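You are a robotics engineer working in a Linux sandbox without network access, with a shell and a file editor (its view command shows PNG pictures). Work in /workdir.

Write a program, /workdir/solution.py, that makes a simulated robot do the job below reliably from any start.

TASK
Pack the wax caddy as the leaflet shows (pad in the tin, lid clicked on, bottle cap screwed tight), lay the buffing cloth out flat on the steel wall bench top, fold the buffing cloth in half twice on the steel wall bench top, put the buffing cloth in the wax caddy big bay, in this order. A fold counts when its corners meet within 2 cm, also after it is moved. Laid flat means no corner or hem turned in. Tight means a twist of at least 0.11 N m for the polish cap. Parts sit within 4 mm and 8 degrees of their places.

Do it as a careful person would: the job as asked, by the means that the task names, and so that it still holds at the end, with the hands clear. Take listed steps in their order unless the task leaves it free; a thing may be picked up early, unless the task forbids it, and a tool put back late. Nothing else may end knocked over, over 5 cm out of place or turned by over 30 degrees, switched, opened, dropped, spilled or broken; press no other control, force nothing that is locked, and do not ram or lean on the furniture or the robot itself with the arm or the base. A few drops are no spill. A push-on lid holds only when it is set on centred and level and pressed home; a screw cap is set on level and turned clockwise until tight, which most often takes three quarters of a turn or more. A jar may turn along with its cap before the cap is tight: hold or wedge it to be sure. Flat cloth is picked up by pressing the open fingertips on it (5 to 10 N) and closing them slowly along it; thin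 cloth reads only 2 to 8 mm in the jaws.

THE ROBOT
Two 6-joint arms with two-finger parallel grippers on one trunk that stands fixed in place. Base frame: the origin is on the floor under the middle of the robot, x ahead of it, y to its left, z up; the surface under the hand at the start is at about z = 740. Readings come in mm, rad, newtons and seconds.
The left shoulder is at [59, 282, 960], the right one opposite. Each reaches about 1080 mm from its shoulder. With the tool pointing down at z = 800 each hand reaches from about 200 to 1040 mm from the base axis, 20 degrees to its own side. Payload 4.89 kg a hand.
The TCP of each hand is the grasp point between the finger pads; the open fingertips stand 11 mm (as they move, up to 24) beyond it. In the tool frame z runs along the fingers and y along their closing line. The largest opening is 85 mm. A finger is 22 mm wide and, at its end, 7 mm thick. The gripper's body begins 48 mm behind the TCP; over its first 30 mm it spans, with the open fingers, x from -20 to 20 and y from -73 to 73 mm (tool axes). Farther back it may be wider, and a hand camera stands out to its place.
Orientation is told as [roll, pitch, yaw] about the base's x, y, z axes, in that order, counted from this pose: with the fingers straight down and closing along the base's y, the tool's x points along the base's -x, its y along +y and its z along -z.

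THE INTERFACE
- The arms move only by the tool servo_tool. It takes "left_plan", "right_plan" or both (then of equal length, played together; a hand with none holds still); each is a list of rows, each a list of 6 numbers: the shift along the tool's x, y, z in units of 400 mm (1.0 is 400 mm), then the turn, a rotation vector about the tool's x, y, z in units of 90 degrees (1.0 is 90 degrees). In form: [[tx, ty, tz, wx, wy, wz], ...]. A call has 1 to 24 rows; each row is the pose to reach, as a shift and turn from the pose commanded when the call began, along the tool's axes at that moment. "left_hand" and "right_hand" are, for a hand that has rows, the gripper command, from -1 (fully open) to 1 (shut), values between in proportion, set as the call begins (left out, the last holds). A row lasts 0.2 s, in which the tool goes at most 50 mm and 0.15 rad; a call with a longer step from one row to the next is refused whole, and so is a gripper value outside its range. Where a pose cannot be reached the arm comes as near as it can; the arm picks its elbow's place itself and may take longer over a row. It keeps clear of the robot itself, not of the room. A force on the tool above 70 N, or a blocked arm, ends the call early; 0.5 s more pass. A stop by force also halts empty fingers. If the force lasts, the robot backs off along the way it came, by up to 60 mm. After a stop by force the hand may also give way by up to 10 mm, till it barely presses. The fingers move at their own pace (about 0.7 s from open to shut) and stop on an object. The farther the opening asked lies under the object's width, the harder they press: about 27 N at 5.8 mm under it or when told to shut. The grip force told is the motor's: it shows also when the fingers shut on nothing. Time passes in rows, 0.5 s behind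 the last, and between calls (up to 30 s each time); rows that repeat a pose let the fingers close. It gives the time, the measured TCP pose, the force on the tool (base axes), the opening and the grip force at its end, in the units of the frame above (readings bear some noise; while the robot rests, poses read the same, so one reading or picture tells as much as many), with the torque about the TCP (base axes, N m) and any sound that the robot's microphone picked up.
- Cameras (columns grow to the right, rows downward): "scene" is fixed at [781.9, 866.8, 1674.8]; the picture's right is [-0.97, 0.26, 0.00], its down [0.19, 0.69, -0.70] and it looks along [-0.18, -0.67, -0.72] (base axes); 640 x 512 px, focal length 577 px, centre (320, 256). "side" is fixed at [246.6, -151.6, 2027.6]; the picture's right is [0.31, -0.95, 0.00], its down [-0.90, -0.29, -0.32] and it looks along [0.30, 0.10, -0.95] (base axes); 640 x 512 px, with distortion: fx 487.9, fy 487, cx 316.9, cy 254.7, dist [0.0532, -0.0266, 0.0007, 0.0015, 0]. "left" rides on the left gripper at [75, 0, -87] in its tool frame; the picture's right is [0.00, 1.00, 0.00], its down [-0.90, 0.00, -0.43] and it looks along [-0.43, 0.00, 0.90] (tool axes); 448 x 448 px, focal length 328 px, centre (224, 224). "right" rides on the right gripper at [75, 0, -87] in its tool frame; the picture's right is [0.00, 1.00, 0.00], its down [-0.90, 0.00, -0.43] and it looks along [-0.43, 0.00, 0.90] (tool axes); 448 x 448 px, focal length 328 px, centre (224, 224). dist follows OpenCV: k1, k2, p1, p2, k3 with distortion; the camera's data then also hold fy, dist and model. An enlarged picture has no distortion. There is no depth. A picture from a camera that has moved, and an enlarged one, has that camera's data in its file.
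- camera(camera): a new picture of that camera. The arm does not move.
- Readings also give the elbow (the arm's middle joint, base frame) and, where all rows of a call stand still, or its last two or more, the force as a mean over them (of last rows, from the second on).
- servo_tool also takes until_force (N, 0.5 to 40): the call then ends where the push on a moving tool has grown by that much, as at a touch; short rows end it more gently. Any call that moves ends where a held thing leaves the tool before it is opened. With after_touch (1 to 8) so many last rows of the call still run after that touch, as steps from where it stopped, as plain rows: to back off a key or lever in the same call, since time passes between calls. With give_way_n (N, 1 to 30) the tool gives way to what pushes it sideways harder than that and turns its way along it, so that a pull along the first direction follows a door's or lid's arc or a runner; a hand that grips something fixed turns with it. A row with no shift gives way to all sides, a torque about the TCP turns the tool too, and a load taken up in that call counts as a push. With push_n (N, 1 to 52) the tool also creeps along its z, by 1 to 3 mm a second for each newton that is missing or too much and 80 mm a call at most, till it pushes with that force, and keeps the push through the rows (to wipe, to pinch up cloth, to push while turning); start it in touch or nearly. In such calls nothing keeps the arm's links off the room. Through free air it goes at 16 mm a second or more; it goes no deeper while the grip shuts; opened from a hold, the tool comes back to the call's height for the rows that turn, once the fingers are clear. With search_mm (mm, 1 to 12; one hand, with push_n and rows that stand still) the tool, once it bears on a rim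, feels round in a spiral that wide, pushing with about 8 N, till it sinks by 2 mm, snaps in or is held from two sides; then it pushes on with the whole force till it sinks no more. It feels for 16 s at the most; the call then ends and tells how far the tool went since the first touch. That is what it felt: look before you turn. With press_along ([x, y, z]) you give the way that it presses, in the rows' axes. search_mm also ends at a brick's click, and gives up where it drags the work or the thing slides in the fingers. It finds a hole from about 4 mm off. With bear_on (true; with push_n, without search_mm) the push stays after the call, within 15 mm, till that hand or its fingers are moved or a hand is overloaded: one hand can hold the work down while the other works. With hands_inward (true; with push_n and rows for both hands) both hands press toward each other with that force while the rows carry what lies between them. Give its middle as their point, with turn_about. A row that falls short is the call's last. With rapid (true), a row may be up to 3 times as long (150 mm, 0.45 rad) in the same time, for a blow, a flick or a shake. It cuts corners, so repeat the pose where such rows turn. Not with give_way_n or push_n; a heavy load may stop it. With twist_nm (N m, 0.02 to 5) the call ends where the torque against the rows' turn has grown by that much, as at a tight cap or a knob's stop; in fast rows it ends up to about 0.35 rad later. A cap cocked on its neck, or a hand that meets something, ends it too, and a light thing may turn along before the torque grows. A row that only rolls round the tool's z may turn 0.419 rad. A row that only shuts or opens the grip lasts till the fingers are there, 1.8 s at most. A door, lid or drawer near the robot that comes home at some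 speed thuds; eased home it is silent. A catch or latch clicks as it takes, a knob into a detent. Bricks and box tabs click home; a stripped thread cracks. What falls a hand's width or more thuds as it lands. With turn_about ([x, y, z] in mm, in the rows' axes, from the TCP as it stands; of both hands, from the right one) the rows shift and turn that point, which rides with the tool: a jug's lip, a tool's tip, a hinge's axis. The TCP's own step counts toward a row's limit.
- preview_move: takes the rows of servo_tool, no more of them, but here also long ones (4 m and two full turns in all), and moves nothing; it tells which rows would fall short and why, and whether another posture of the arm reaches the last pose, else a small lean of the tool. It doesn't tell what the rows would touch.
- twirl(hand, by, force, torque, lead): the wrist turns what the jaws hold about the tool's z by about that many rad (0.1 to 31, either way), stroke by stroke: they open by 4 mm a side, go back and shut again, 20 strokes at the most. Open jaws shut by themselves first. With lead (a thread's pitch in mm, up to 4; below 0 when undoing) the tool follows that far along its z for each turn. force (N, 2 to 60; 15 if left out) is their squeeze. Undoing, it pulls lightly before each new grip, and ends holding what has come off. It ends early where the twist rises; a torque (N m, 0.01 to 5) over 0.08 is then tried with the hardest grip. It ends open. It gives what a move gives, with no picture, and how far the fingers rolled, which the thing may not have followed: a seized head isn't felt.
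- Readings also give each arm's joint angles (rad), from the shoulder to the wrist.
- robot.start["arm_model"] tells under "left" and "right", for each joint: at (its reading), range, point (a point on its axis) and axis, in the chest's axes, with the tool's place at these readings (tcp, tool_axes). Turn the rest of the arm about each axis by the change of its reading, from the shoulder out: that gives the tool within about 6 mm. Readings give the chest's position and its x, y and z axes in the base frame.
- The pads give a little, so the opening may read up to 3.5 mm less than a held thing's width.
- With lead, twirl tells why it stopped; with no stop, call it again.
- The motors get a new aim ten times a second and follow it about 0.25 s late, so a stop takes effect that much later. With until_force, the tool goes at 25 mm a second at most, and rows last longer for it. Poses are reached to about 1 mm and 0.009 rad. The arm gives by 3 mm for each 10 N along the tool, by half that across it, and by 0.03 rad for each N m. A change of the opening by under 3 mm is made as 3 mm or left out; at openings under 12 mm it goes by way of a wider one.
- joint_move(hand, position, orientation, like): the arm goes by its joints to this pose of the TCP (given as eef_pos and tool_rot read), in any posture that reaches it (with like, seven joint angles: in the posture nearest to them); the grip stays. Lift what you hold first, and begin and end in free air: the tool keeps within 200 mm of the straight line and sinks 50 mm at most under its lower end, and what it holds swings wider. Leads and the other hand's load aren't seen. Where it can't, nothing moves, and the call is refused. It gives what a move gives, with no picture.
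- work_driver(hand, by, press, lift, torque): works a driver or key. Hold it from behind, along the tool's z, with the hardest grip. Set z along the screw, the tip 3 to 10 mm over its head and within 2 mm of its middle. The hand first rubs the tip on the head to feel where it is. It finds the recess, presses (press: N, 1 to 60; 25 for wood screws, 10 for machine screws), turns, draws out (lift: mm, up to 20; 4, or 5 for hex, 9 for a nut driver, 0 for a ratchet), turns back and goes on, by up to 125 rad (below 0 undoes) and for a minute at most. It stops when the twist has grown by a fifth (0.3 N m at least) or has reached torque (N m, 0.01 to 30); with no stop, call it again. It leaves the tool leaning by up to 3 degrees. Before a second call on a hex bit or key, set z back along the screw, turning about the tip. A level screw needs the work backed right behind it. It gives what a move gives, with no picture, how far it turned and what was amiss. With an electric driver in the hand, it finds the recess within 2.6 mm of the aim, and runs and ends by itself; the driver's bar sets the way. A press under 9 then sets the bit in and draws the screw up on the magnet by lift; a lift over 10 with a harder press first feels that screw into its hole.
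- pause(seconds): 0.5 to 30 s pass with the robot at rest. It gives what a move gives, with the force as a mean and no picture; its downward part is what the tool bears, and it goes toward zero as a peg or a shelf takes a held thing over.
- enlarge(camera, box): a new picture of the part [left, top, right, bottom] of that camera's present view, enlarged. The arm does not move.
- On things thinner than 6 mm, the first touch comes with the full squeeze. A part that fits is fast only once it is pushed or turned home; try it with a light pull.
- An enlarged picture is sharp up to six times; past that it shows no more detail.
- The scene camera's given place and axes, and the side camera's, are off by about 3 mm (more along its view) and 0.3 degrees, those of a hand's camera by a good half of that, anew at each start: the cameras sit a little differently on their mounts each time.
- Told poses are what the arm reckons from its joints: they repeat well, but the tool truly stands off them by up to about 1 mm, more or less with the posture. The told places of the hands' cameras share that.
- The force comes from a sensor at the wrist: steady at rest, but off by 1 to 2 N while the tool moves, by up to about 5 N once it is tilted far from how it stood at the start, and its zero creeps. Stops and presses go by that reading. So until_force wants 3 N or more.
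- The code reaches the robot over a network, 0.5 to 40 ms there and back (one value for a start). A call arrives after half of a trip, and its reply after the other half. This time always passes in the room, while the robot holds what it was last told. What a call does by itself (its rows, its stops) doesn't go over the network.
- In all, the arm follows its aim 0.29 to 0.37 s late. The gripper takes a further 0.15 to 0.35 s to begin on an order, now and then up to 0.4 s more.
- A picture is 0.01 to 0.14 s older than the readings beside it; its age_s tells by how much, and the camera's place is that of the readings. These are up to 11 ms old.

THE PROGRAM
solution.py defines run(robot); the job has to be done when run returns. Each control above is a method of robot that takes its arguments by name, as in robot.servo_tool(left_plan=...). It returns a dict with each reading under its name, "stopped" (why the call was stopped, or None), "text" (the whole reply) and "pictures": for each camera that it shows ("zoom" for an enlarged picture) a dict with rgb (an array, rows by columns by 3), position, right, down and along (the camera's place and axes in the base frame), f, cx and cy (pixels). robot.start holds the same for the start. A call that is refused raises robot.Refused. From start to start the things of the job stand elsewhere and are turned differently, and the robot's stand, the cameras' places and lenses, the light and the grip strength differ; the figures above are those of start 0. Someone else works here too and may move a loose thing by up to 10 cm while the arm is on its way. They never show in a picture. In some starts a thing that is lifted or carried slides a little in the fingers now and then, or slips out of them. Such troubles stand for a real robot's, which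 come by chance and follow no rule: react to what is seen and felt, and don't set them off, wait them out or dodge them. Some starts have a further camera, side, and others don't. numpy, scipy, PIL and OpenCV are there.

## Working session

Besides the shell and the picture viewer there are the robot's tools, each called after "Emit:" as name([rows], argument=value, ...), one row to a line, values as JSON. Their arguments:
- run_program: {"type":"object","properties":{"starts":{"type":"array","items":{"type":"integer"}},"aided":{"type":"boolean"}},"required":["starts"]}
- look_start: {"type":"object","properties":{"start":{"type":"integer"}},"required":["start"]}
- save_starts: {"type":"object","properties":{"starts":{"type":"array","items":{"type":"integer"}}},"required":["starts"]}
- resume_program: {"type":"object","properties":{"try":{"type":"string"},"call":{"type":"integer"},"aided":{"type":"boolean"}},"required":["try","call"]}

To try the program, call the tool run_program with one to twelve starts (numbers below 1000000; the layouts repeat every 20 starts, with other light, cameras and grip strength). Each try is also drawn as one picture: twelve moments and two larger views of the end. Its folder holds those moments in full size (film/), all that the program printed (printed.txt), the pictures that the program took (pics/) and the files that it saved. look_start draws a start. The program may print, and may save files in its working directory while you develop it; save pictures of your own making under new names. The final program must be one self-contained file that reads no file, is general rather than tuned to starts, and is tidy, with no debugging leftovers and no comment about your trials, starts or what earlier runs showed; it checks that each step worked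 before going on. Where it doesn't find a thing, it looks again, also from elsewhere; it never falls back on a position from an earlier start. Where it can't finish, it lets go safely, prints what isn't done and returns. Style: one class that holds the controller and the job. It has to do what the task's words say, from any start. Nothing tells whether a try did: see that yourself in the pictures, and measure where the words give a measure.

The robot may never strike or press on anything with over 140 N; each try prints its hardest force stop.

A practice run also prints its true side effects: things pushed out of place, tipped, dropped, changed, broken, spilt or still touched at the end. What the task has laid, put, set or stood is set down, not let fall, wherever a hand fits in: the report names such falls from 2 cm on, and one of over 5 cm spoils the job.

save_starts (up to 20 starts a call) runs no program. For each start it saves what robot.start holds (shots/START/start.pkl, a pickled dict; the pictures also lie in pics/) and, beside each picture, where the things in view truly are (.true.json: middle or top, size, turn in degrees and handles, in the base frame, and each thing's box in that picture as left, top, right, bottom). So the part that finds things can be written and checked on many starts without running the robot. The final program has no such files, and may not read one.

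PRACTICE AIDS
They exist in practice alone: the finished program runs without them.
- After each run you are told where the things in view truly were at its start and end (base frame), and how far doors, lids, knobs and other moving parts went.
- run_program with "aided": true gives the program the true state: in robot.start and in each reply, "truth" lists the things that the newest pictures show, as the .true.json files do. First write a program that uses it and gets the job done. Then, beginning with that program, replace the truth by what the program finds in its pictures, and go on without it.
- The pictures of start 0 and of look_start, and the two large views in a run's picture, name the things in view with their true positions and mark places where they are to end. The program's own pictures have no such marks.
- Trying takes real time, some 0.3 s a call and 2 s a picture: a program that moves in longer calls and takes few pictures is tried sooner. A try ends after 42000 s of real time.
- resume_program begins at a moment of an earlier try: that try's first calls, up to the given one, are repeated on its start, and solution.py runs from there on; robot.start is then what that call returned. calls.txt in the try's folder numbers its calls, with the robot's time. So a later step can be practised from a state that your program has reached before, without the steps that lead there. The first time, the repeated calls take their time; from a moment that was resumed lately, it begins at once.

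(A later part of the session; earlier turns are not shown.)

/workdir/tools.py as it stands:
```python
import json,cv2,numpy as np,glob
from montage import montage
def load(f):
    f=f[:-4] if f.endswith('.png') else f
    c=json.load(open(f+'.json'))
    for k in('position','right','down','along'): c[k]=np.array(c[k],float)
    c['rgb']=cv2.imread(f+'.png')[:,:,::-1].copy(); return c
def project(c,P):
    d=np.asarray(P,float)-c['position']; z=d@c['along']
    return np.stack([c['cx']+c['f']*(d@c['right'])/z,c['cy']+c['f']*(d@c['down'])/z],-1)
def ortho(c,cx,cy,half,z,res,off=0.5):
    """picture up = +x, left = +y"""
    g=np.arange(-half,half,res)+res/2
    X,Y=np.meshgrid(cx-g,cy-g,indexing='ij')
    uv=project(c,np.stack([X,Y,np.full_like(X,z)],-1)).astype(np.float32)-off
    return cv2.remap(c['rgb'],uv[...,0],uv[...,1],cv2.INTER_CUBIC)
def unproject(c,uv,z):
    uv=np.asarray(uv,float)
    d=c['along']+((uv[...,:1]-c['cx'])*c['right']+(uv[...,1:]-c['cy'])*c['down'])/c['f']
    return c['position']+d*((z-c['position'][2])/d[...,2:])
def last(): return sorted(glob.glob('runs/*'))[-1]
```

View /workdir/m1.png

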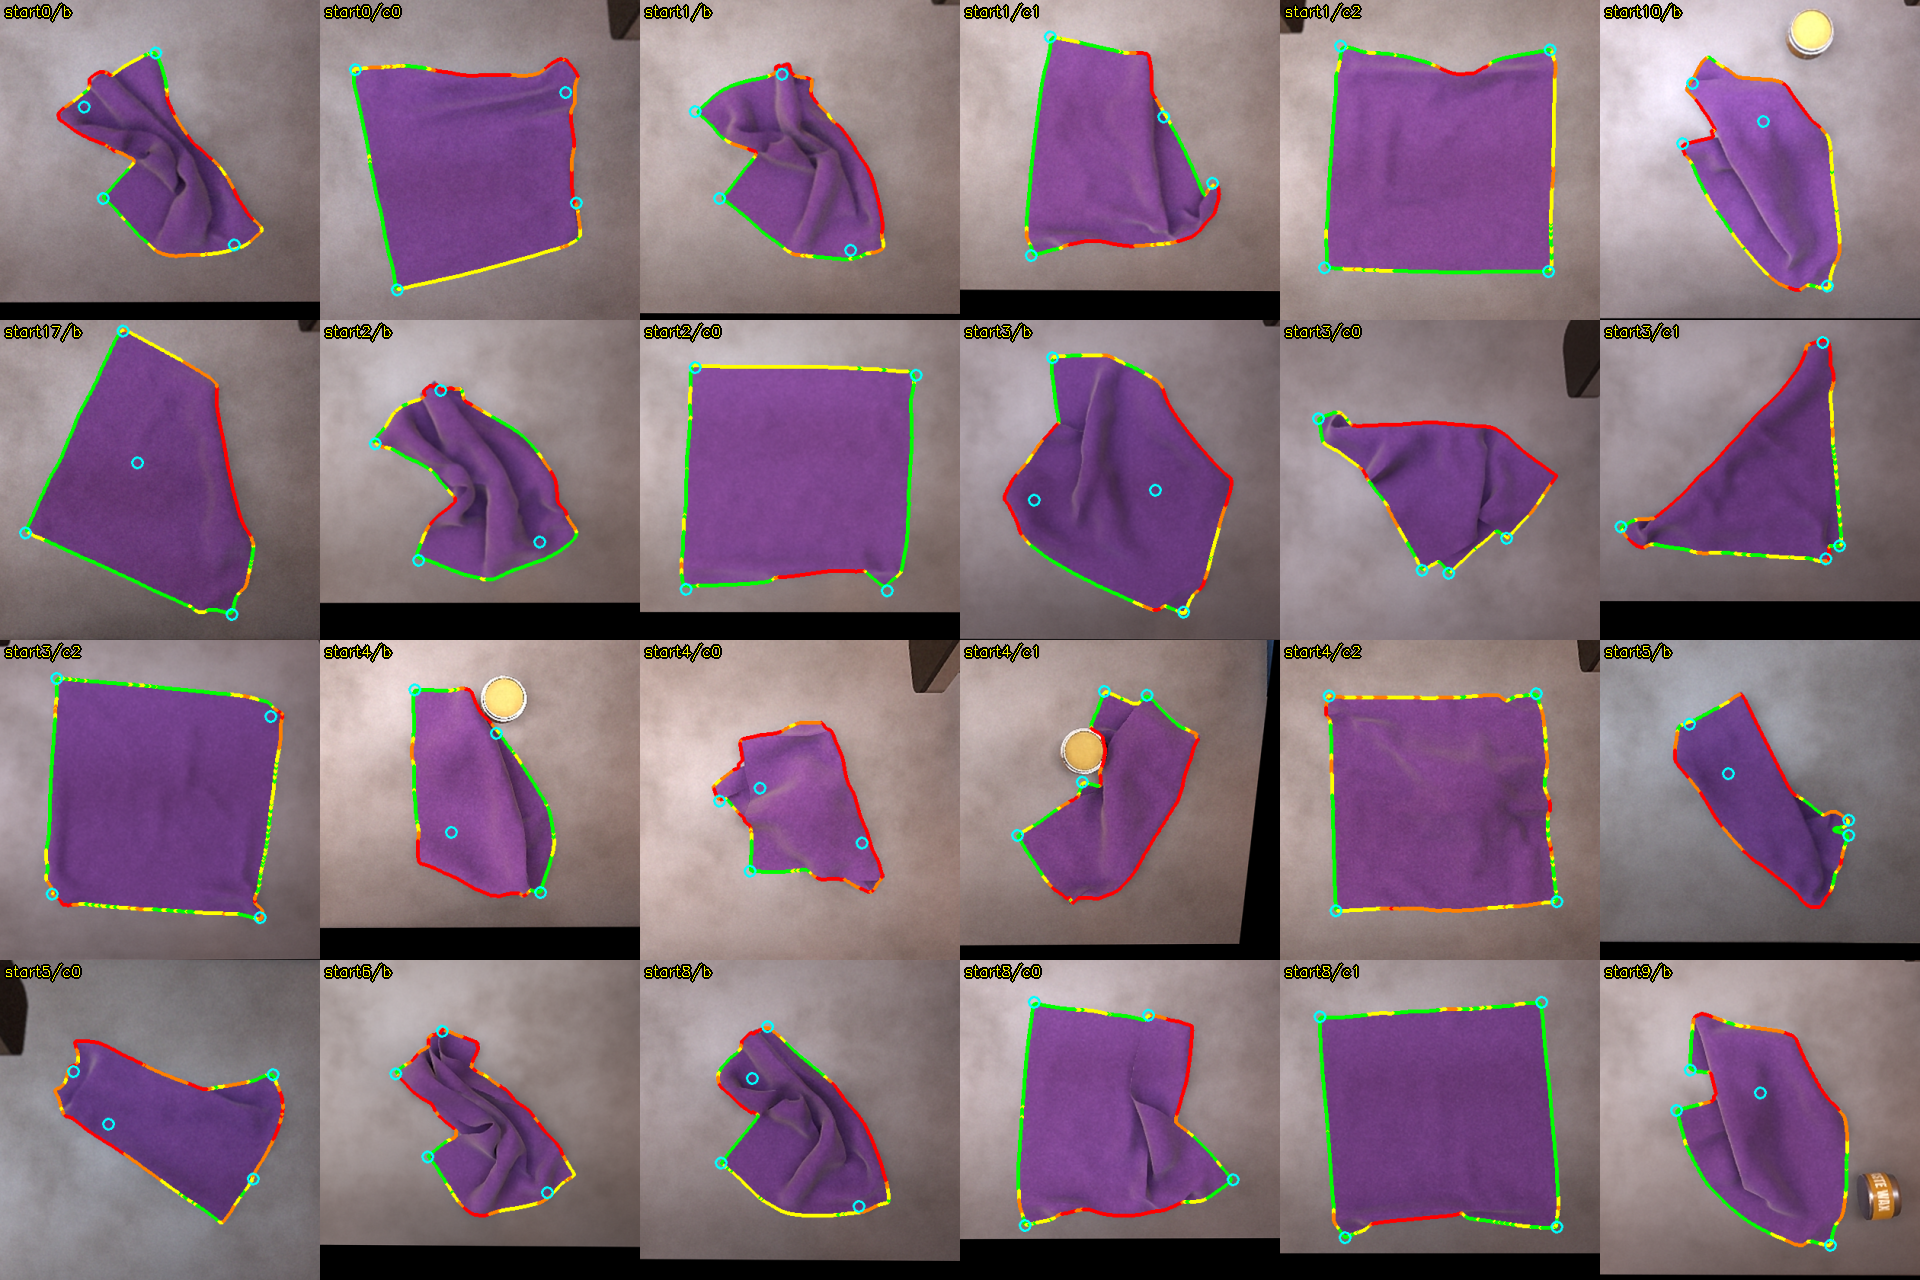

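```bash
cd /workdir && ls -la && ls src exps runs | head -100
```

```text
total 4108
drwxr-xr-x 10 agent agent    4096 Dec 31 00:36 .
drwxr-xr-x 22 root  root     4096 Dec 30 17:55 ..
drwxr-xr-x  2 agent agent    4096 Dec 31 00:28 __pycache__
-rw-r--r--  1 agent agent    2700 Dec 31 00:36 cv1.py
-rw-r--r--  1 agent agent    7631 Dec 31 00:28 exp.py
drwxr-xr-x  2 agent agent    4096 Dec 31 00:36 exps
-rw-r--r--  1 agent agent     408 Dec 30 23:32 lg.py
-rw-r--r--  1 agent agent 2946829 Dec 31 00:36 m1.png
-rw-r--r--  1 agent agent 1148038 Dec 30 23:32 m2.png
-rwxr-xr-x  1 agent agent     175 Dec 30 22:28 mk.sh
-rw-r--r--  1 agent agent    2496 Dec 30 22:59 mock.py
-rw-r--r--  1 agent agent     875 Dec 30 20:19 montage.py
drwxr-xr-x  2 agent agent    4096 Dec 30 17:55 pics
drwxr-xr-x 43 agent agent    4096 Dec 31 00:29 runs
drwxr-xr-x 22 agent agent    4096 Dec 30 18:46 shots
-rw-r--r--  1 agent agent     535 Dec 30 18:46 show_truth.py
-rw-r--r--  1 agent agent   17045 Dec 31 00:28 solution.py
drwxr-xr-x  2 agent agent    4096 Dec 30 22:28 src
drwxr-xr-x  3 agent agent    4096 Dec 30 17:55 start0
-rw-r--r--  1 agent agent    1003 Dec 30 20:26 tools.py
drwxr-xr-x  2 agent agent    4096 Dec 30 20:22 v
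exps:
fold2_carry.py
head2.py
v2.py

runs:
002_start0
003_start0
004_start0
005_start0
006_start0
007_start0
008_start0
009_start0
010_start0
011_start0
012_start14
012_start17
012_start18
012_start6
013_start0
013_start1
013_start10
013_start13
013_start14
013_start2
013_start3
013_start4
013_start5
013_start6
013_start8
013_start9
014_start0
014_start1
014_start10
014_start13
014_start17
014_start2
014_start3
014_start4
014_start5
014_start6
014_start8
014_start9
015_start9
016_start9
017_start9

src:
00_head.py
10_motion.py
20_camera.py
base.py
dev.py
```

```bash
cd /workdir && cat src/00_head.py src/10_motion.py src/20_camera.py src/dev.py mk.sh
```

```text
import cv2
import numpy as np
from scipy.optimize import least_squares
from scipy.spatial.transform import Rotation

HANDS = ("left", "right")
SIDE = {"left": 1, "right": -1}
ARM_BASE = {"left": np.array([60.0, 420.0]), "right": np.array([60.0, -420.0])}
DOWN = np.diag([-1.0, 1.0, -1.0])
TABLE = 740.0


class WaxKitJob:
    """Controller and job. A pose is [x, y, z, roll, pitch, yaw] in the base frame (mm, rad)."""

    def __init__(self, robot):
        self.robot = robot
        self.state = {}
        self.note(robot.start)

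    # ------------------------------------------------------------------ readings

    def note(self, reply):
        self.state.update(reply)
        return reply

    def pose(self, hand):
        """The measured pose, its yaw counted within the range of the last joint."""
        roll, pitch, yaw = self.state[hand + "_tool_rot"]
        heading = -SIDE[hand] * self.state[hand + "_joint angles"][0]
        return np.array([*self.state[hand + "_eef_pos"], roll, pitch, heading + self.wrap(yaw - heading)])

    def force(self, hand):
        return np.array(self.state[hand + "_contact_force"])

    def opening(self, hand):
        return self.state[hand + "_opening"]

    @staticmethod
    def wrap(angle, period=2 * np.pi):
        return (angle + period / 2) % period - period / 2

    @staticmethod
    def unit(vector):
        return np.asarray(vector, float) / max(np.linalg.norm(vector), 1e-9)

    @staticmethod
    def axes(pose):
        return Rotation.from_euler("xyz", pose[3:]).as_matrix() @ DOWN

    @staticmethod
    def at(xy, z, yaw, pitch=0.0):
        return np.array([xy[0], xy[1], z, 0.0, pitch, yaw])

    @staticmethod
    def tip(opening):
        """How far the fingertips stand beyond the TCP at this opening."""
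        return 24.3 - 57.15 + np.sqrt(57.15 ** 2 - (opening / 2 - 6) ** 2)

    @staticmethod
    def heading(hand, xy):
        """The yaw at which the last joint is in the middle of its range when the hand is at xy."""
        ray = np.asarray(xy[:2]) - ARM_BASE[hand]
        return np.arctan2(ray[1], ray[0]) + SIDE[hand] * np.arcsin(min(1.0, 134 / np.linalg.norm(ray)))

    # -------------------------------------------------------------------- motion

    def play(self, tracks, grips=None, **options):
        """Runs equally long lists of poses, one for each hand that moves."""
        for hand, width in (grips or {}).items():
            options[hand + "_hand"] = float(np.clip(1 - width / 42.5, -1, 1))
        done, total = 0, len(next(iter(tracks.values())))
        while True:
            starts = {hand: self.pose(hand) for hand in tracks}
            count = min(24, total - done)
            while count > 1 and any(abs(t[done + count - 1][5] - starts[h][5]) > 3.0 for h, t in tracks.items()):
                count -= 1
            for hand, track in tracks.items():
                back = self.axes(starts[hand]).T
                options[hand + "_plan"] = [
                    [*map(float, back @ (pose[:3] - starts[hand][:3]) / 400),
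                     *map(float, Rotation.from_matrix(back @ self.axes(pose)).as_rotvec() / (np.pi / 2))]
                    for pose in track[done:done + count]]
            reply = self.note(self.robot.servo_tool(**options))
            done += count
            if done == total or reply["stopped"]:
                return reply
            tracks = self.bridged(tracks, done, options.get("rapid", False))
            total = len(next(iter(tracks.values())))

    def bridged(self, tracks, done, rapid):
        """The tracks with rows added where a hand lags too far behind its next row."""
        rows = self.between({h: self.pose(h) for h in tracks}, {h: t[done] for h, t in tracks.items()},
                            140 if rapid else 48, 0.42 if rapid else 0.14)
        return {hand: track[:done] + rows[hand] + track[done + 1:] for hand, track in tracks.items()}

    @staticmethod
    def between(starts, ends, step, turn):
        count = max(max(np.linalg.norm((ends[h] - starts[h])[:3]) / step,
                        np.linalg.norm((ends[h] - starts[h])[3:]) / turn) for h in starts)
        count = max(1, int(np.ceil(count)))
        return {h: list(np.linspace(starts[h], ends[h], count + 1)[1:]) for h in starts}

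    def follow(self, paths, step=45.0, turn=0.14, hold=0, grips=None, **options):
        """Moves one or both hands through their waypoints in straight lines."""
        tracks = {hand: [] for hand in paths}
        last = {hand: self.pose(hand) for hand in paths}
        for index in range(len(next(iter(paths.values())))):
            ends = {hand: np.array(path[index], float) for hand, path in paths.items()}
            for hand, rows in self.between(last, ends, step, turn).items():
                tracks[hand] += rows
            last = ends
        return self.play({h: t + [t[-1]] * hold for h, t in tracks.items()}, grips, **options)

    def move(self, hand, *poses, grip=None, **options):
        return self.follow({hand: poses}, grips=None if grip is None else {hand: grip}, **options)

    def fly(self, paths, grips=None):
        """A brisk move of empty hands through free air."""
        return self.follow(paths, step=90.0, turn=0.36, hold=1, grips=grips, rapid=True)

    def stand(self, grips, rows=1, **options):
        """Sets the grip of hands that stand still."""
        return self.play({hand: [self.pose(hand)] * rows for hand in grips}, grips, **options)

    def raised(self, hand, z):
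        pose = self.pose(hand)
        pose[2] = max(pose[2], z)
        return pose

    # ------------------------------------------------------------------- cameras

    def picture(self, camera, box=None):
        if box is None:
            return self.note(self.robot.camera(camera=camera))["pictures"][camera]
        return self.note(self.robot.enlarge(camera=camera, box=[int(round(b)) for b in box]))["pictures"]["zoom"]

    @staticmethod
    def project(pic, points):
        """Pixel coordinates (column, row) of points of the base frame."""
        ray = np.asarray(points, float) - pic["position"]
        depth = np.maximum(ray @ pic["along"], 1e-3)
        return np.stack([pic["cx"] + pic["f"] * (ray @ pic["right"]) / depth,
                         pic["cy"] + pic["f"] * (ray @ pic["down"]) / depth], -1) - 0.5

    @staticmethod
    def unproject(pic, pixels, z):
        """The points (x, y) at height z that these pixels show."""
        pixels = np.asarray(pixels, float) + 0.5
        ray = pic["along"] + ((pixels[..., :1] - pic["cx"]) * pic["right"]
                              + (pixels[..., 1:] - pic["cy"]) * pic["down"]) / pic["f"]
        return (pic["position"] + ray * (z - pic["position"][2]) / ray[..., 2:])[..., :2]


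import time, json
class Dev(WaxKitJob):
    def __init__(s, robot):
        super().__init__(robot); s.T0=time.time(); s.f=open('log.txt','a')
        if 'left_eef_pos' not in s.state: s.note(robot.pause(seconds=.5))
    def log(s,*a):
        np.set_printoptions(precision=1,suppress=True,linewidth=250)
        print('[%4.0f %5.1f]'%(time.time()-s.T0,s.state['t']),*a,file=s.f,flush=True)
    def truth(s,name):
        for t in s.state.get('truth',[]):
            if t['name']==name: return t
    def say(s,tag,hands=HANDS):
        st=s.state
        s.log(tag,*[f"| {h[0]} {st[h+'_eef_pos']} F{st[h+'_contact_force']} o{st[h+'_opening']} g{st[h+'_grip_force']}" for h in hands],(st['stopped'] or '')[:70],[l for l in st['text'].split('\n') if 'heard' in l] or '')
    def keep(s,name,pic):
        cv2.imwrite(name+'.png',pic['rgb'][:,:,::-1])
        d={k:(v.tolist() if isinstance(v,np.ndarray) else v) for k,v in pic.items() if k!='rgb'}; d['cloth']=s.truth('buffing cloth')
        json.dump(d,open(name+'.json','w'))
    def corners(s,tag=''):
        c=s.truth('buffing cloth')
        if c is None: s.log(tag,'no cloth truth'); return None
        s.log(tag,[[int(v) for v in p] for p in c['own_corners']],c['lies_open'],c['top_z']); return np.array(c['own_corners'])
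    def sweep(s):
        T={t['name']:t for t in s.robot.start['truth']}; s.T=T
        s.bench=np.array(T['steel wall bench top']['top'][:2])
        s.layout=LAY[tuple(int(v) for v in T['buffing cloth']['centre'][:2])]
        s.fly({'right':[s.at([450,-380],1000,0)],'left':[s.at([450,380],1000,0)]})
        N=[n for n in ('polish bottle','detail brush','paste wax tin','wax tin lid','applicator pad','polish cap') if n in T]
        todo={'left':[n for n in N if T[n]['centre'][1]>60],'right':[n for n in N if T[n]['centre'][1]<=60]}
        for h in HANDS:
            for i,n in enumerate(todo[h]):
                p=T[n]['centre']; d=T[n]['size'][0]; z=max(747,740+T[n]['size'][2]-25)+s.tip(d)
                s.fly({h:[s.at(p,960,0),s.at(p,880,0)]},{h:d+22})
                s.move(h,s.at(p,z,0)); s.stand({h:0})
                q=[420+50*i,s.bench[1]+700] if h=='left' else [330,s.bench[1]-680]
                s.fly({h:[s.at(p,900,0),s.at(q,900,0)]}); s.stand({h:85})
            s.fly({h:[s.at([450,380*SIDE[h]],1000,0)]})
        s.log('swept')
LAY={(817, 313): 0, (786, 321): 1, (801, 382): 2, (750, 307): 3, (687, 382): 4, (824, 311): 5, (724, 301): 6, (803, 330): 7, (703, 472): 8, (750, 256): 9, (716, 343): 10, (779, 193): 11, (779, 271): 12, (810, 313): 13, (697, 314): 14, (832, 261): 15, (722, 420): 16, (750, 304): 17, (647, 357): 18, (708, 355): 19}
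#!/bin/bash
cd /workdir
if [ -n "$1" ]; then cat src/[0-8]*.py src/dev.py $1 > solution.py; else cat src/[0-9]*.py > solution.py; fi
python3 -m py_compile solution.py && date
```

```bash
cd /workdir && cat exps/v2.py; cat cv1.py
```

```text
def cloth_points(s,pic):
    im=cv2.GaussianBlur(pic['rgb'],(3,3),0).astype(int); m=(im[...,2]-im[...,1]>18)&(im[...,0]-im[...,1]>4)&(im[...,2]>1.25*im[...,1])&(im[...,0]>1.12*im[...,1])
    n,lab,st,_=cv2.connectedComponentsWithStats(m.astype(np.uint8)); m=lab==1+np.argmax(st[1:,4])
    v,u=np.nonzero(m); return s.unproject(pic,np.c_[u,v],742)
def eye(s,xy,dx,dy,H):
    p=np.array([0,0,0,-np.arctan2(dy,H),.235+np.arctan2(dx,H),0]); p[:3]=np.array([xy[0]+dx,xy[1]+dy,740+H])-s.axes(p)@[75,0,-87]; return p
def shot(s,hand,name,xy,half):
    R=s.axes(s.pose(hand)); cam=dict(position=s.pose(hand)[:3]+R@[75,0,-87],right=R@[0,1,0],down=R@[-.902,0,-.431],along=R@[-.431,0,.902],f=328,cx=224,cy=224)
    c=s.project(cam,[*xy,740]); r=min(223,half*328/np.linalg.norm(cam['position']-[*xy,740])); c=np.clip(c,r,448-r)
    pic=s.picture(hand,[c[0]-r,c[1]-r,c[0]+r,c[1]+r]); s.keep(name,pic); return pic
def look(s,name,xy,hand='left',multi=True,half=230):
    other='right' if hand=='left' else 'left'
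    s.fly({hand:[s.raised(hand,900),eye(s,xy,0,0,520)],other:[s.raised(other,900),s.at([450,380*SIDE[other]],1000,0)]},{hand:85})
    P=cloth_points(s,shot(s,hand,name+'_0',xy,half+60)); c=(P.min(0)+P.max(0))/2
    if multi:
        for i,(dx,dy) in enumerate([(-190,0),(0,-190),(190,0),(0,190)]):
            s.fly({hand:[eye(s,c,dx,dy,410)]}); shot(s,hand,f'{name}_{i+1}',c,half)
    return P,s.corners(name)
def held(s,hands): return all(s.opening(h)>.7 for h in hands)
def touch(s,spots,g,n=7):
    s.fly({h:[s.at(xy,max(900,min(s.pose(h)[2],950)),yaw),s.at(xy,820,yaw)] for h,(xy,yaw) in spots.items()},{h:g for h in spots})
    s.follow({h:[s.at(xy,744+s.tip(g),yaw)] for h,(xy,yaw) in spots.items()},step=25)
    s.stand({h:g for h in spots},rows=3,push_n=n)
def pinch(s,spots,g):
    touch(s,spots,g); s.log('spots',{h:(xy.round(),round(float(np.degrees(y)))) for h,(xy,y) in spots.items()},g)
    s.stand({h:0 for h in spots},rows=2,push_n=7); s.say('shut')
    if held(s,spots): return True
    s.stand({h:g for h in spots},rows=2,push_n=4); s.follow({h:[s.raised(h,830)] for h in spots},step=25); return False
def rot(v,a): return np.array([[np.cos(a),-np.sin(a)],[np.sin(a),np.cos(a)]])@v
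def ang(v): return np.arctan2(v[1],v[0])
def tilted(s,tipxy,tipz,yaw,towards,tilt):
    """fingertips at the point, fingers leaning so that they point towards this horizontal direction"""
    R=Rotation.from_rotvec(np.array([towards[1],-towards[0],0])*tilt)*Rotation.from_euler('z',yaw)
    e=R.as_euler('xyz'); e[2]=yaw+s.wrap(e[2]-yaw)
    return np.array([*(np.array([*tipxy,tipz])-R.apply([0,0,-24.3])),*e])
def exposure(s,P,C):
    out=[]
    for c in C:
        d=np.linalg.norm(P-c[:2],axis=1); dens=max(1,(np.linalg.norm(P-P.mean(0),axis=1)<20).sum())
        f=(d<20).sum()/dens; b=s.unit(P[d<35].mean(0)-c[:2]) if (d<35).any() else np.array([1.,0])
        out.append((abs(f-.25)+max(0,c[2]-742)/60,b))
    return out
def order(a,b):
    k=lambda l,r:np.sum((l-ARM_BASE['left'])**2)+np.sum((r-ARM_BASE['right'])**2)
    return k(a,b)<k(b,a)
def spread(s,P,C,kind,yc):
    E=exposure(s,P,C); far=lambda i:max(0,120-np.linalg.norm(C[i,:2]-C[(i+1)%4,:2]))/50
    i=min(range(4),key=lambda i:E[i][0]+E[(i+1)%4][0]+far(i)); j=(i+1)%4
    if not order(C[i,:2],C[j,:2]): i,j=j,i
    s.log('expo',[round(float(e[0]),2) for e in E],'pair',i,j,kind)
    a,b=C[i,:2],C[j,:2]; u=s.unit(a-b); n=np.array([u[1],-u[0]]); sg=1 if n@(E[i][1]+E[j][1])>0 else -1
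    g=36; A,B=(16,30) if kind[0]=='P' else (30,12)
    spots={}
    for h,k in (('left',i),('right',j)):
        bis=E[k][1]; inward=rot(bis,-SIDE[h]*sg*np.pi/4); body=rot(bis,SIDE[h]*sg*np.pi/4)
        turn=ang(u)-np.pi/2; turn+=s.wrap(ang(body*sg)-turn)
        spots[h]=(C[k,:2]+inward*A+body*B,turn-(SIDE[h]*np.pi/2 if kind[0]=='P' else 0))
    if not pinch(s,spots,g): return None
    yaw={h:-SIDE[h]*np.pi/2 if kind[0]=='P' else 0 for h in HANDS}
    mid=(spots['left'][0]+spots['right'][0])/2; d=max(135,np.linalg.norm(spots['left'][0]-spots['right'][0])*.95); t0=s.wrap(ang(u)-np.pi/2)
    x0=s.bench[0]+60 if sg>0 else s.bench[0]-360
    def both(x,z,d,tilt=0): return {h:tilted(s,[x,yc+SIDE[h]*d/2],z,yaw[h],[-sg,0],tilt) for h in HANDS}
    up=[{h:s.at(mid+(np.array([s.bench[0]-150,yc])-mid)*f+rot([0,SIDE[h]*d/2],t0*(1-f)),z,yaw[h]+(spots[h][1]-yaw[h])*(1-f)) for h in HANDS} for f,z in ((0,860),(0,1060),(.33,1090),(.67,1090),(1,1090))]
    s.follow({h:[w[h] for w in up] for h in HANDS},step=40); s.say('lifted')
    if held(s,HANDS):
        s.follow({h:[p] for h,p in both(s.bench[0]-150,1066,300).items()},step=5,until_force=3); s.say('taut')
    d=np.linalg.norm(s.pose('left')[:2]-s.pose('right')[:2]); s.log('width',d); d-=8
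    t=.45 if kind=='Pt' else 0
    way=[both(x0,1066,d),both(x0,990,d),both(x0-sg*280,790,d,t),both(x0-sg*340,770,d,t),both(x0-sg*340,748 if t else 741,d,t)]
    s.follow({h:[w[h] for w in way] for h in HANDS},step=35); s.say('laid')
    if kind=='Pt':
        s.follow({h:[p] for h,p in both(x0-sg*352,756,d,t).items()},grips={h:30 for h in HANDS},step=4)
    else:
        s.stand({h:g+4 for h in HANDS},rows=3,push_n=5); s.say('open')
        sh={h:np.array([0,SIDE[h]*(g/2+5),0,0,0,0]) if kind=='Q' else np.array([-sg*(g/2+5),SIDE[h]*4,0,0,0,0]) for h in HANDS}
        s.follow({h:[s.pose(h)+sh[h]] for h in HANDS},step=6,push_n=5); s.say('spread')
    s.follow({h:[s.raised(h,830)] for h in HANDS},step=25)
    return np.array([x0-sg*210,yc]),sg
def haul(s,P,C,sg):
    """press on the trailing corners and drag back"""
    ends={h:P[np.argmax(P@[sg,SIDE[h]])] for h in HANDS}
    touch(s,{h:(ends[h]-np.array([sg,SIDE[h]])*20,0) for h in HANDS},10,5); s.say('on')
    s.follow({h:[s.pose(h)+[sg*110,SIDE[h]*3,0,0,0,0]] for h in HANDS},step=12,push_n=5); s.say('hauled')
    s.follow({h:[s.raised(h,830)] for h in HANDS},step=25)
def fold(s,a,b,g,inset,length,centre,turn,lead,tilt):
    """a, b: ends of the fold line; turn: where the line ends up (0 = along y); lead: +-1 drag direction"""
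    if turn==0 and a[1]<b[1] or turn!=0 and a[0]<b[0]: a,b=b,a
    u=s.unit(a-b); t0=ang(u)-np.pi/2; base={h:-SIDE[h]*np.pi/2 for h in HANDS}
    if turn: base={h:np.pi/2 for h in HANDS}
    spots={'left':(a-u*inset,t0+base['left']),'right':(b+u*inset,t0+base['right'])}
    if not pinch(s,spots,g): return False
    d=np.linalg.norm(a-b)-2*inset+1; mid=(a+b)/2; L=length/2-g/2; fw=rot([lead,0],turn)
    def both(c,z,t,tl=0): return {h:tilted(s,c+rot([0,SIDE[h]*d/2],t),z,t+base[h],-fw,tl) for h in HANDS}
    end=centre+fw*(length/4-g/2); st=end-fw*(L+30)
    way=[both(mid,740+L+25,t0),both(st,740+L+25,turn),both(st+fw*25,740+L-5,turn),both(end-fw*30,740+L*.35,turn,tilt),both(end,750 if tilt else 745,turn,tilt)]
    s.follow({h:[w[h] for w in way] for h in HANDS},step=25); s.say('folded')
    s.stand({h:24 for h in HANDS})
    s.follow({h:[s.pose(h)+[*(fw*12),25,0,0,0],s.pose(h)+[*(fw*12),80,0,0,0]] for h in HANDS},step=20); return True
def run(robot):
    s=Dev(robot); s.sweep(); k=s.layout; yc=s.bench[1]+70
    kind=['Q','Pt','P'][k%3]; first=(k//3)%2; tilt=[0,.4][k%2]; s.log('variant',k,kind,first,tilt)
    c=np.array(s.T['buffing cloth']['centre'][:2])
    for attempt in range(3):
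        P,C=look(s,f'a{attempt}',c,multi=attempt==0)
        if first==0:
            apex=P[np.argmax(P@s.unit([-.5,-.87]))]; b=s.unit(P[np.linalg.norm(P-apex,axis=1)<40].mean(0)-apex)
        else: apex=C[3,:2]; b=exposure(s,P,C)[3][1]
        yaw=s.wrap(ang(b)-np.pi/2,np.pi)
        if pinch(s,{'left':(apex+b*(36+8*attempt),yaw)},36): break
    if first==0:
        goal=np.array([s.bench[0]-270,yc-110]); s.move('left',s.raised('left',785),s.at(goal,785,yaw),s.at(goal,770,yaw),step=35); c=goal+[110,110]
    else:
        goal=np.array([s.bench[0]-330,yc-100]); fw=s.unit([-1,-.6]); y2=yaw+s.wrap(ang(-fw)-ang(b))
        s.move('left',s.raised('left',1130),s.at(goal-fw*420,1130,y2),s.at(goal-fw*400,1080,y2),s.at(goal-fw*50,790,y2),s.at(goal,770,y2),step=40); c=goal-fw*170
    s.say('brought'); s.stand({'left':46}); s.move('left',s.raised('left',830),step=25)
    P,C=look(s,'b',c)
    for it in range(4):
        r=spread(s,P,C,kind,yc)
        if r is None: P,C=look(s,f'c{it}m',P.mean(0),multi=False); continue
        P,C=look(s,f'c{it}',r[0])
        if s.truth('buffing cloth')['lies_open']>.72:
            haul(s,P,C,r[1]); P,C=look(s,f'd{it}',r[0]+[r[1]*110,0])
        if s.truth('buffing cloth')['lies_open']>.94: break
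    else: return
    M=[(C[i,:2]+C[(i+1)%4,:2])/2 for i in range(4)]; i=0 if abs(M[0][0]-M[2][0])>abs(M[1][0]-M[3][0]) else 1
    c=np.array([s.bench[0]-150,yc])
    if not fold(s,M[i],M[i+2],36,12,290,c,-np.pi/2,1,tilt): return
    P,C=look(s,'f1',c)
    x=(P[:,0].min()+P[:,0].max())/2; S=P[abs(P[:,0]-x)<15,1]
    if not fold(s,np.array([x,S.max()]),np.array([x,S.min()]),40,10,290,c,0,-1,tilt): return
    P,C=look(s,'f2',c,'right',half=140)
    y=(P[:,1].min()+P[:,1].max())/2; x=P[abs(P[:,1]-y)<15,0].min(); g,B=[(44,32),(50,14)][(k//2)%2]
    if not pinch(s,{'right':(np.array([x+B,y]),np.pi/2)},g): return
    bay=s.bench+[11,-335]; w=np.pi/2; end=bay+[-72+B,0]
    s.move('right',s.raised('right',930),s.at(end+[125,0],930,w),s.at(end+[115,0],880,w),s.at(end+[25,0],805,w),s.at(end,778,w),step=25); s.say('in bay')
    s.stand({'right':g}); s.move('right',s.raised('right',850),step=20)
    look(s,'f3',bay,'right',half=150)
from tools import *
import os,pickle
def purple(rgb):
    im=cv2.GaussianBlur(rgb.astype(np.float32),(0,0),.8)
    return (np.minimum(im[...,0],im[...,2])-im[...,1])/(im.mean(2)+10)
def plan(c,centre,half,z=741.):
    g=np.arange(-half,half,1.)
    X,Y=np.meshgrid(centre[0]+g,centre[1]+g)
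    uv=(project(c,np.stack([X,Y,np.full_like(X,z)],-1))-.5).astype(np.float32)
    return cv2.remap(purple(c['rgb']),uv[...,0],uv[...,1],cv2.INTER_LINEAR,borderValue=np.nan)
def blob(m):
    cs,_=cv2.findContours(m.astype(np.uint8),cv2.RETR_EXTERNAL,cv2.CHAIN_APPROX_NONE); c=max(cs,key=cv2.contourArea)
    return cv2.drawContours(np.zeros(m.shape,np.uint8),[c],0,1,-1),c[:,0].astype(float)
def resample(c):
    from scipy.ndimage import gaussian_filter1d as G
    c=G(c,1.2,axis=0,mode='wrap'); c=np.vstack([c,c[:1]]); s=np.r_[0,np.cumsum(np.linalg.norm(np.diff(c,axis=0),axis=1))]; t=np.arange(0,s[-1],1.)
    return np.c_[np.interp(t,s,c[:,0]),np.interp(t,s,c[:,1])]
def analyse(views,centre,half=280):
    from scipy.ndimage import map_coordinates as MC
    Q=np.array([plan(v,centre,half) for v in views]); med=np.nanmedian(Q,0); m,c=blob(np.nan_to_num(med)>.17)
    c=resample(c)
    if cv2.contourArea(c.astype(np.float32),True)<0: c=c[::-1]
    t=np.roll(c,-3,0)-np.roll(c,3,0); t/=np.linalg.norm(t,axis=1)[:,None]; n=np.c_[t[:,1],-t[:,0]]
    D=[];T=[]
    for q,v in zip(Q,views):
        mi,_=blob(np.where(np.isnan(q),m>0,q>.17))
        sd=cv2.distanceTransform(mi,cv2.DIST_L2,5)-cv2.distanceTransform(1-mi,cv2.DIST_L2,5)
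        D.append(MC(cv2.GaussianBlur(sd,(0,0),1),c.T[::-1],order=1)); T.append(((c+centre-half-v['position'][:2])*n).sum(1)/(v['position'][2]-741))
    D=np.array(D);T=np.array(T); T0=T-T.mean(0); h=(D*T0).sum(0)/(T0**2).sum(0)
    return c+centre-half,h,m,Q
def sets():
    for f in sorted(glob.glob('runs/*/*_4.png')):
        b=f[:-6]; V=[load(f'{b}_{i}') for i in range(5)]; T=[v['cloth'] for v in V if v.get('cloth')]
        if T: yield b,V,T[0]
if __name__=='__main__':
    import warnings; warnings.simplefilter('ignore')
    L=[];lab=[]
    for b,V,T in sets():
        if b.split('/')[-1][0] not in 'bc' or T['lies_open']>.95: continue
        centre=np.array(T['centre'][:2]); c,h,m,Q=analyse(V,centre)
        im=np.ascontiguousarray(ortho(V[0],centre[0],centre[1],210,741,1)[:,:,::-1]); px=lambda p:(int(210-(p[1]-centre[1])),int(210-(p[0]-centre[0])))
        for p,hh in zip(c,h): cv2.circle(im,px(p),2,(0,255,0) if hh<2.5 else (0,255,255) if hh<5 else (0,128,255) if hh<10 else (0,0,255),-1)
        for p in T['own_corners']: cv2.circle(im,px(p),7,(255,255,0),2)
        L.append(im); lab.append(b[9:])
    montage(L[:24],'m1.png',6,320,lab); print(len(L))
```

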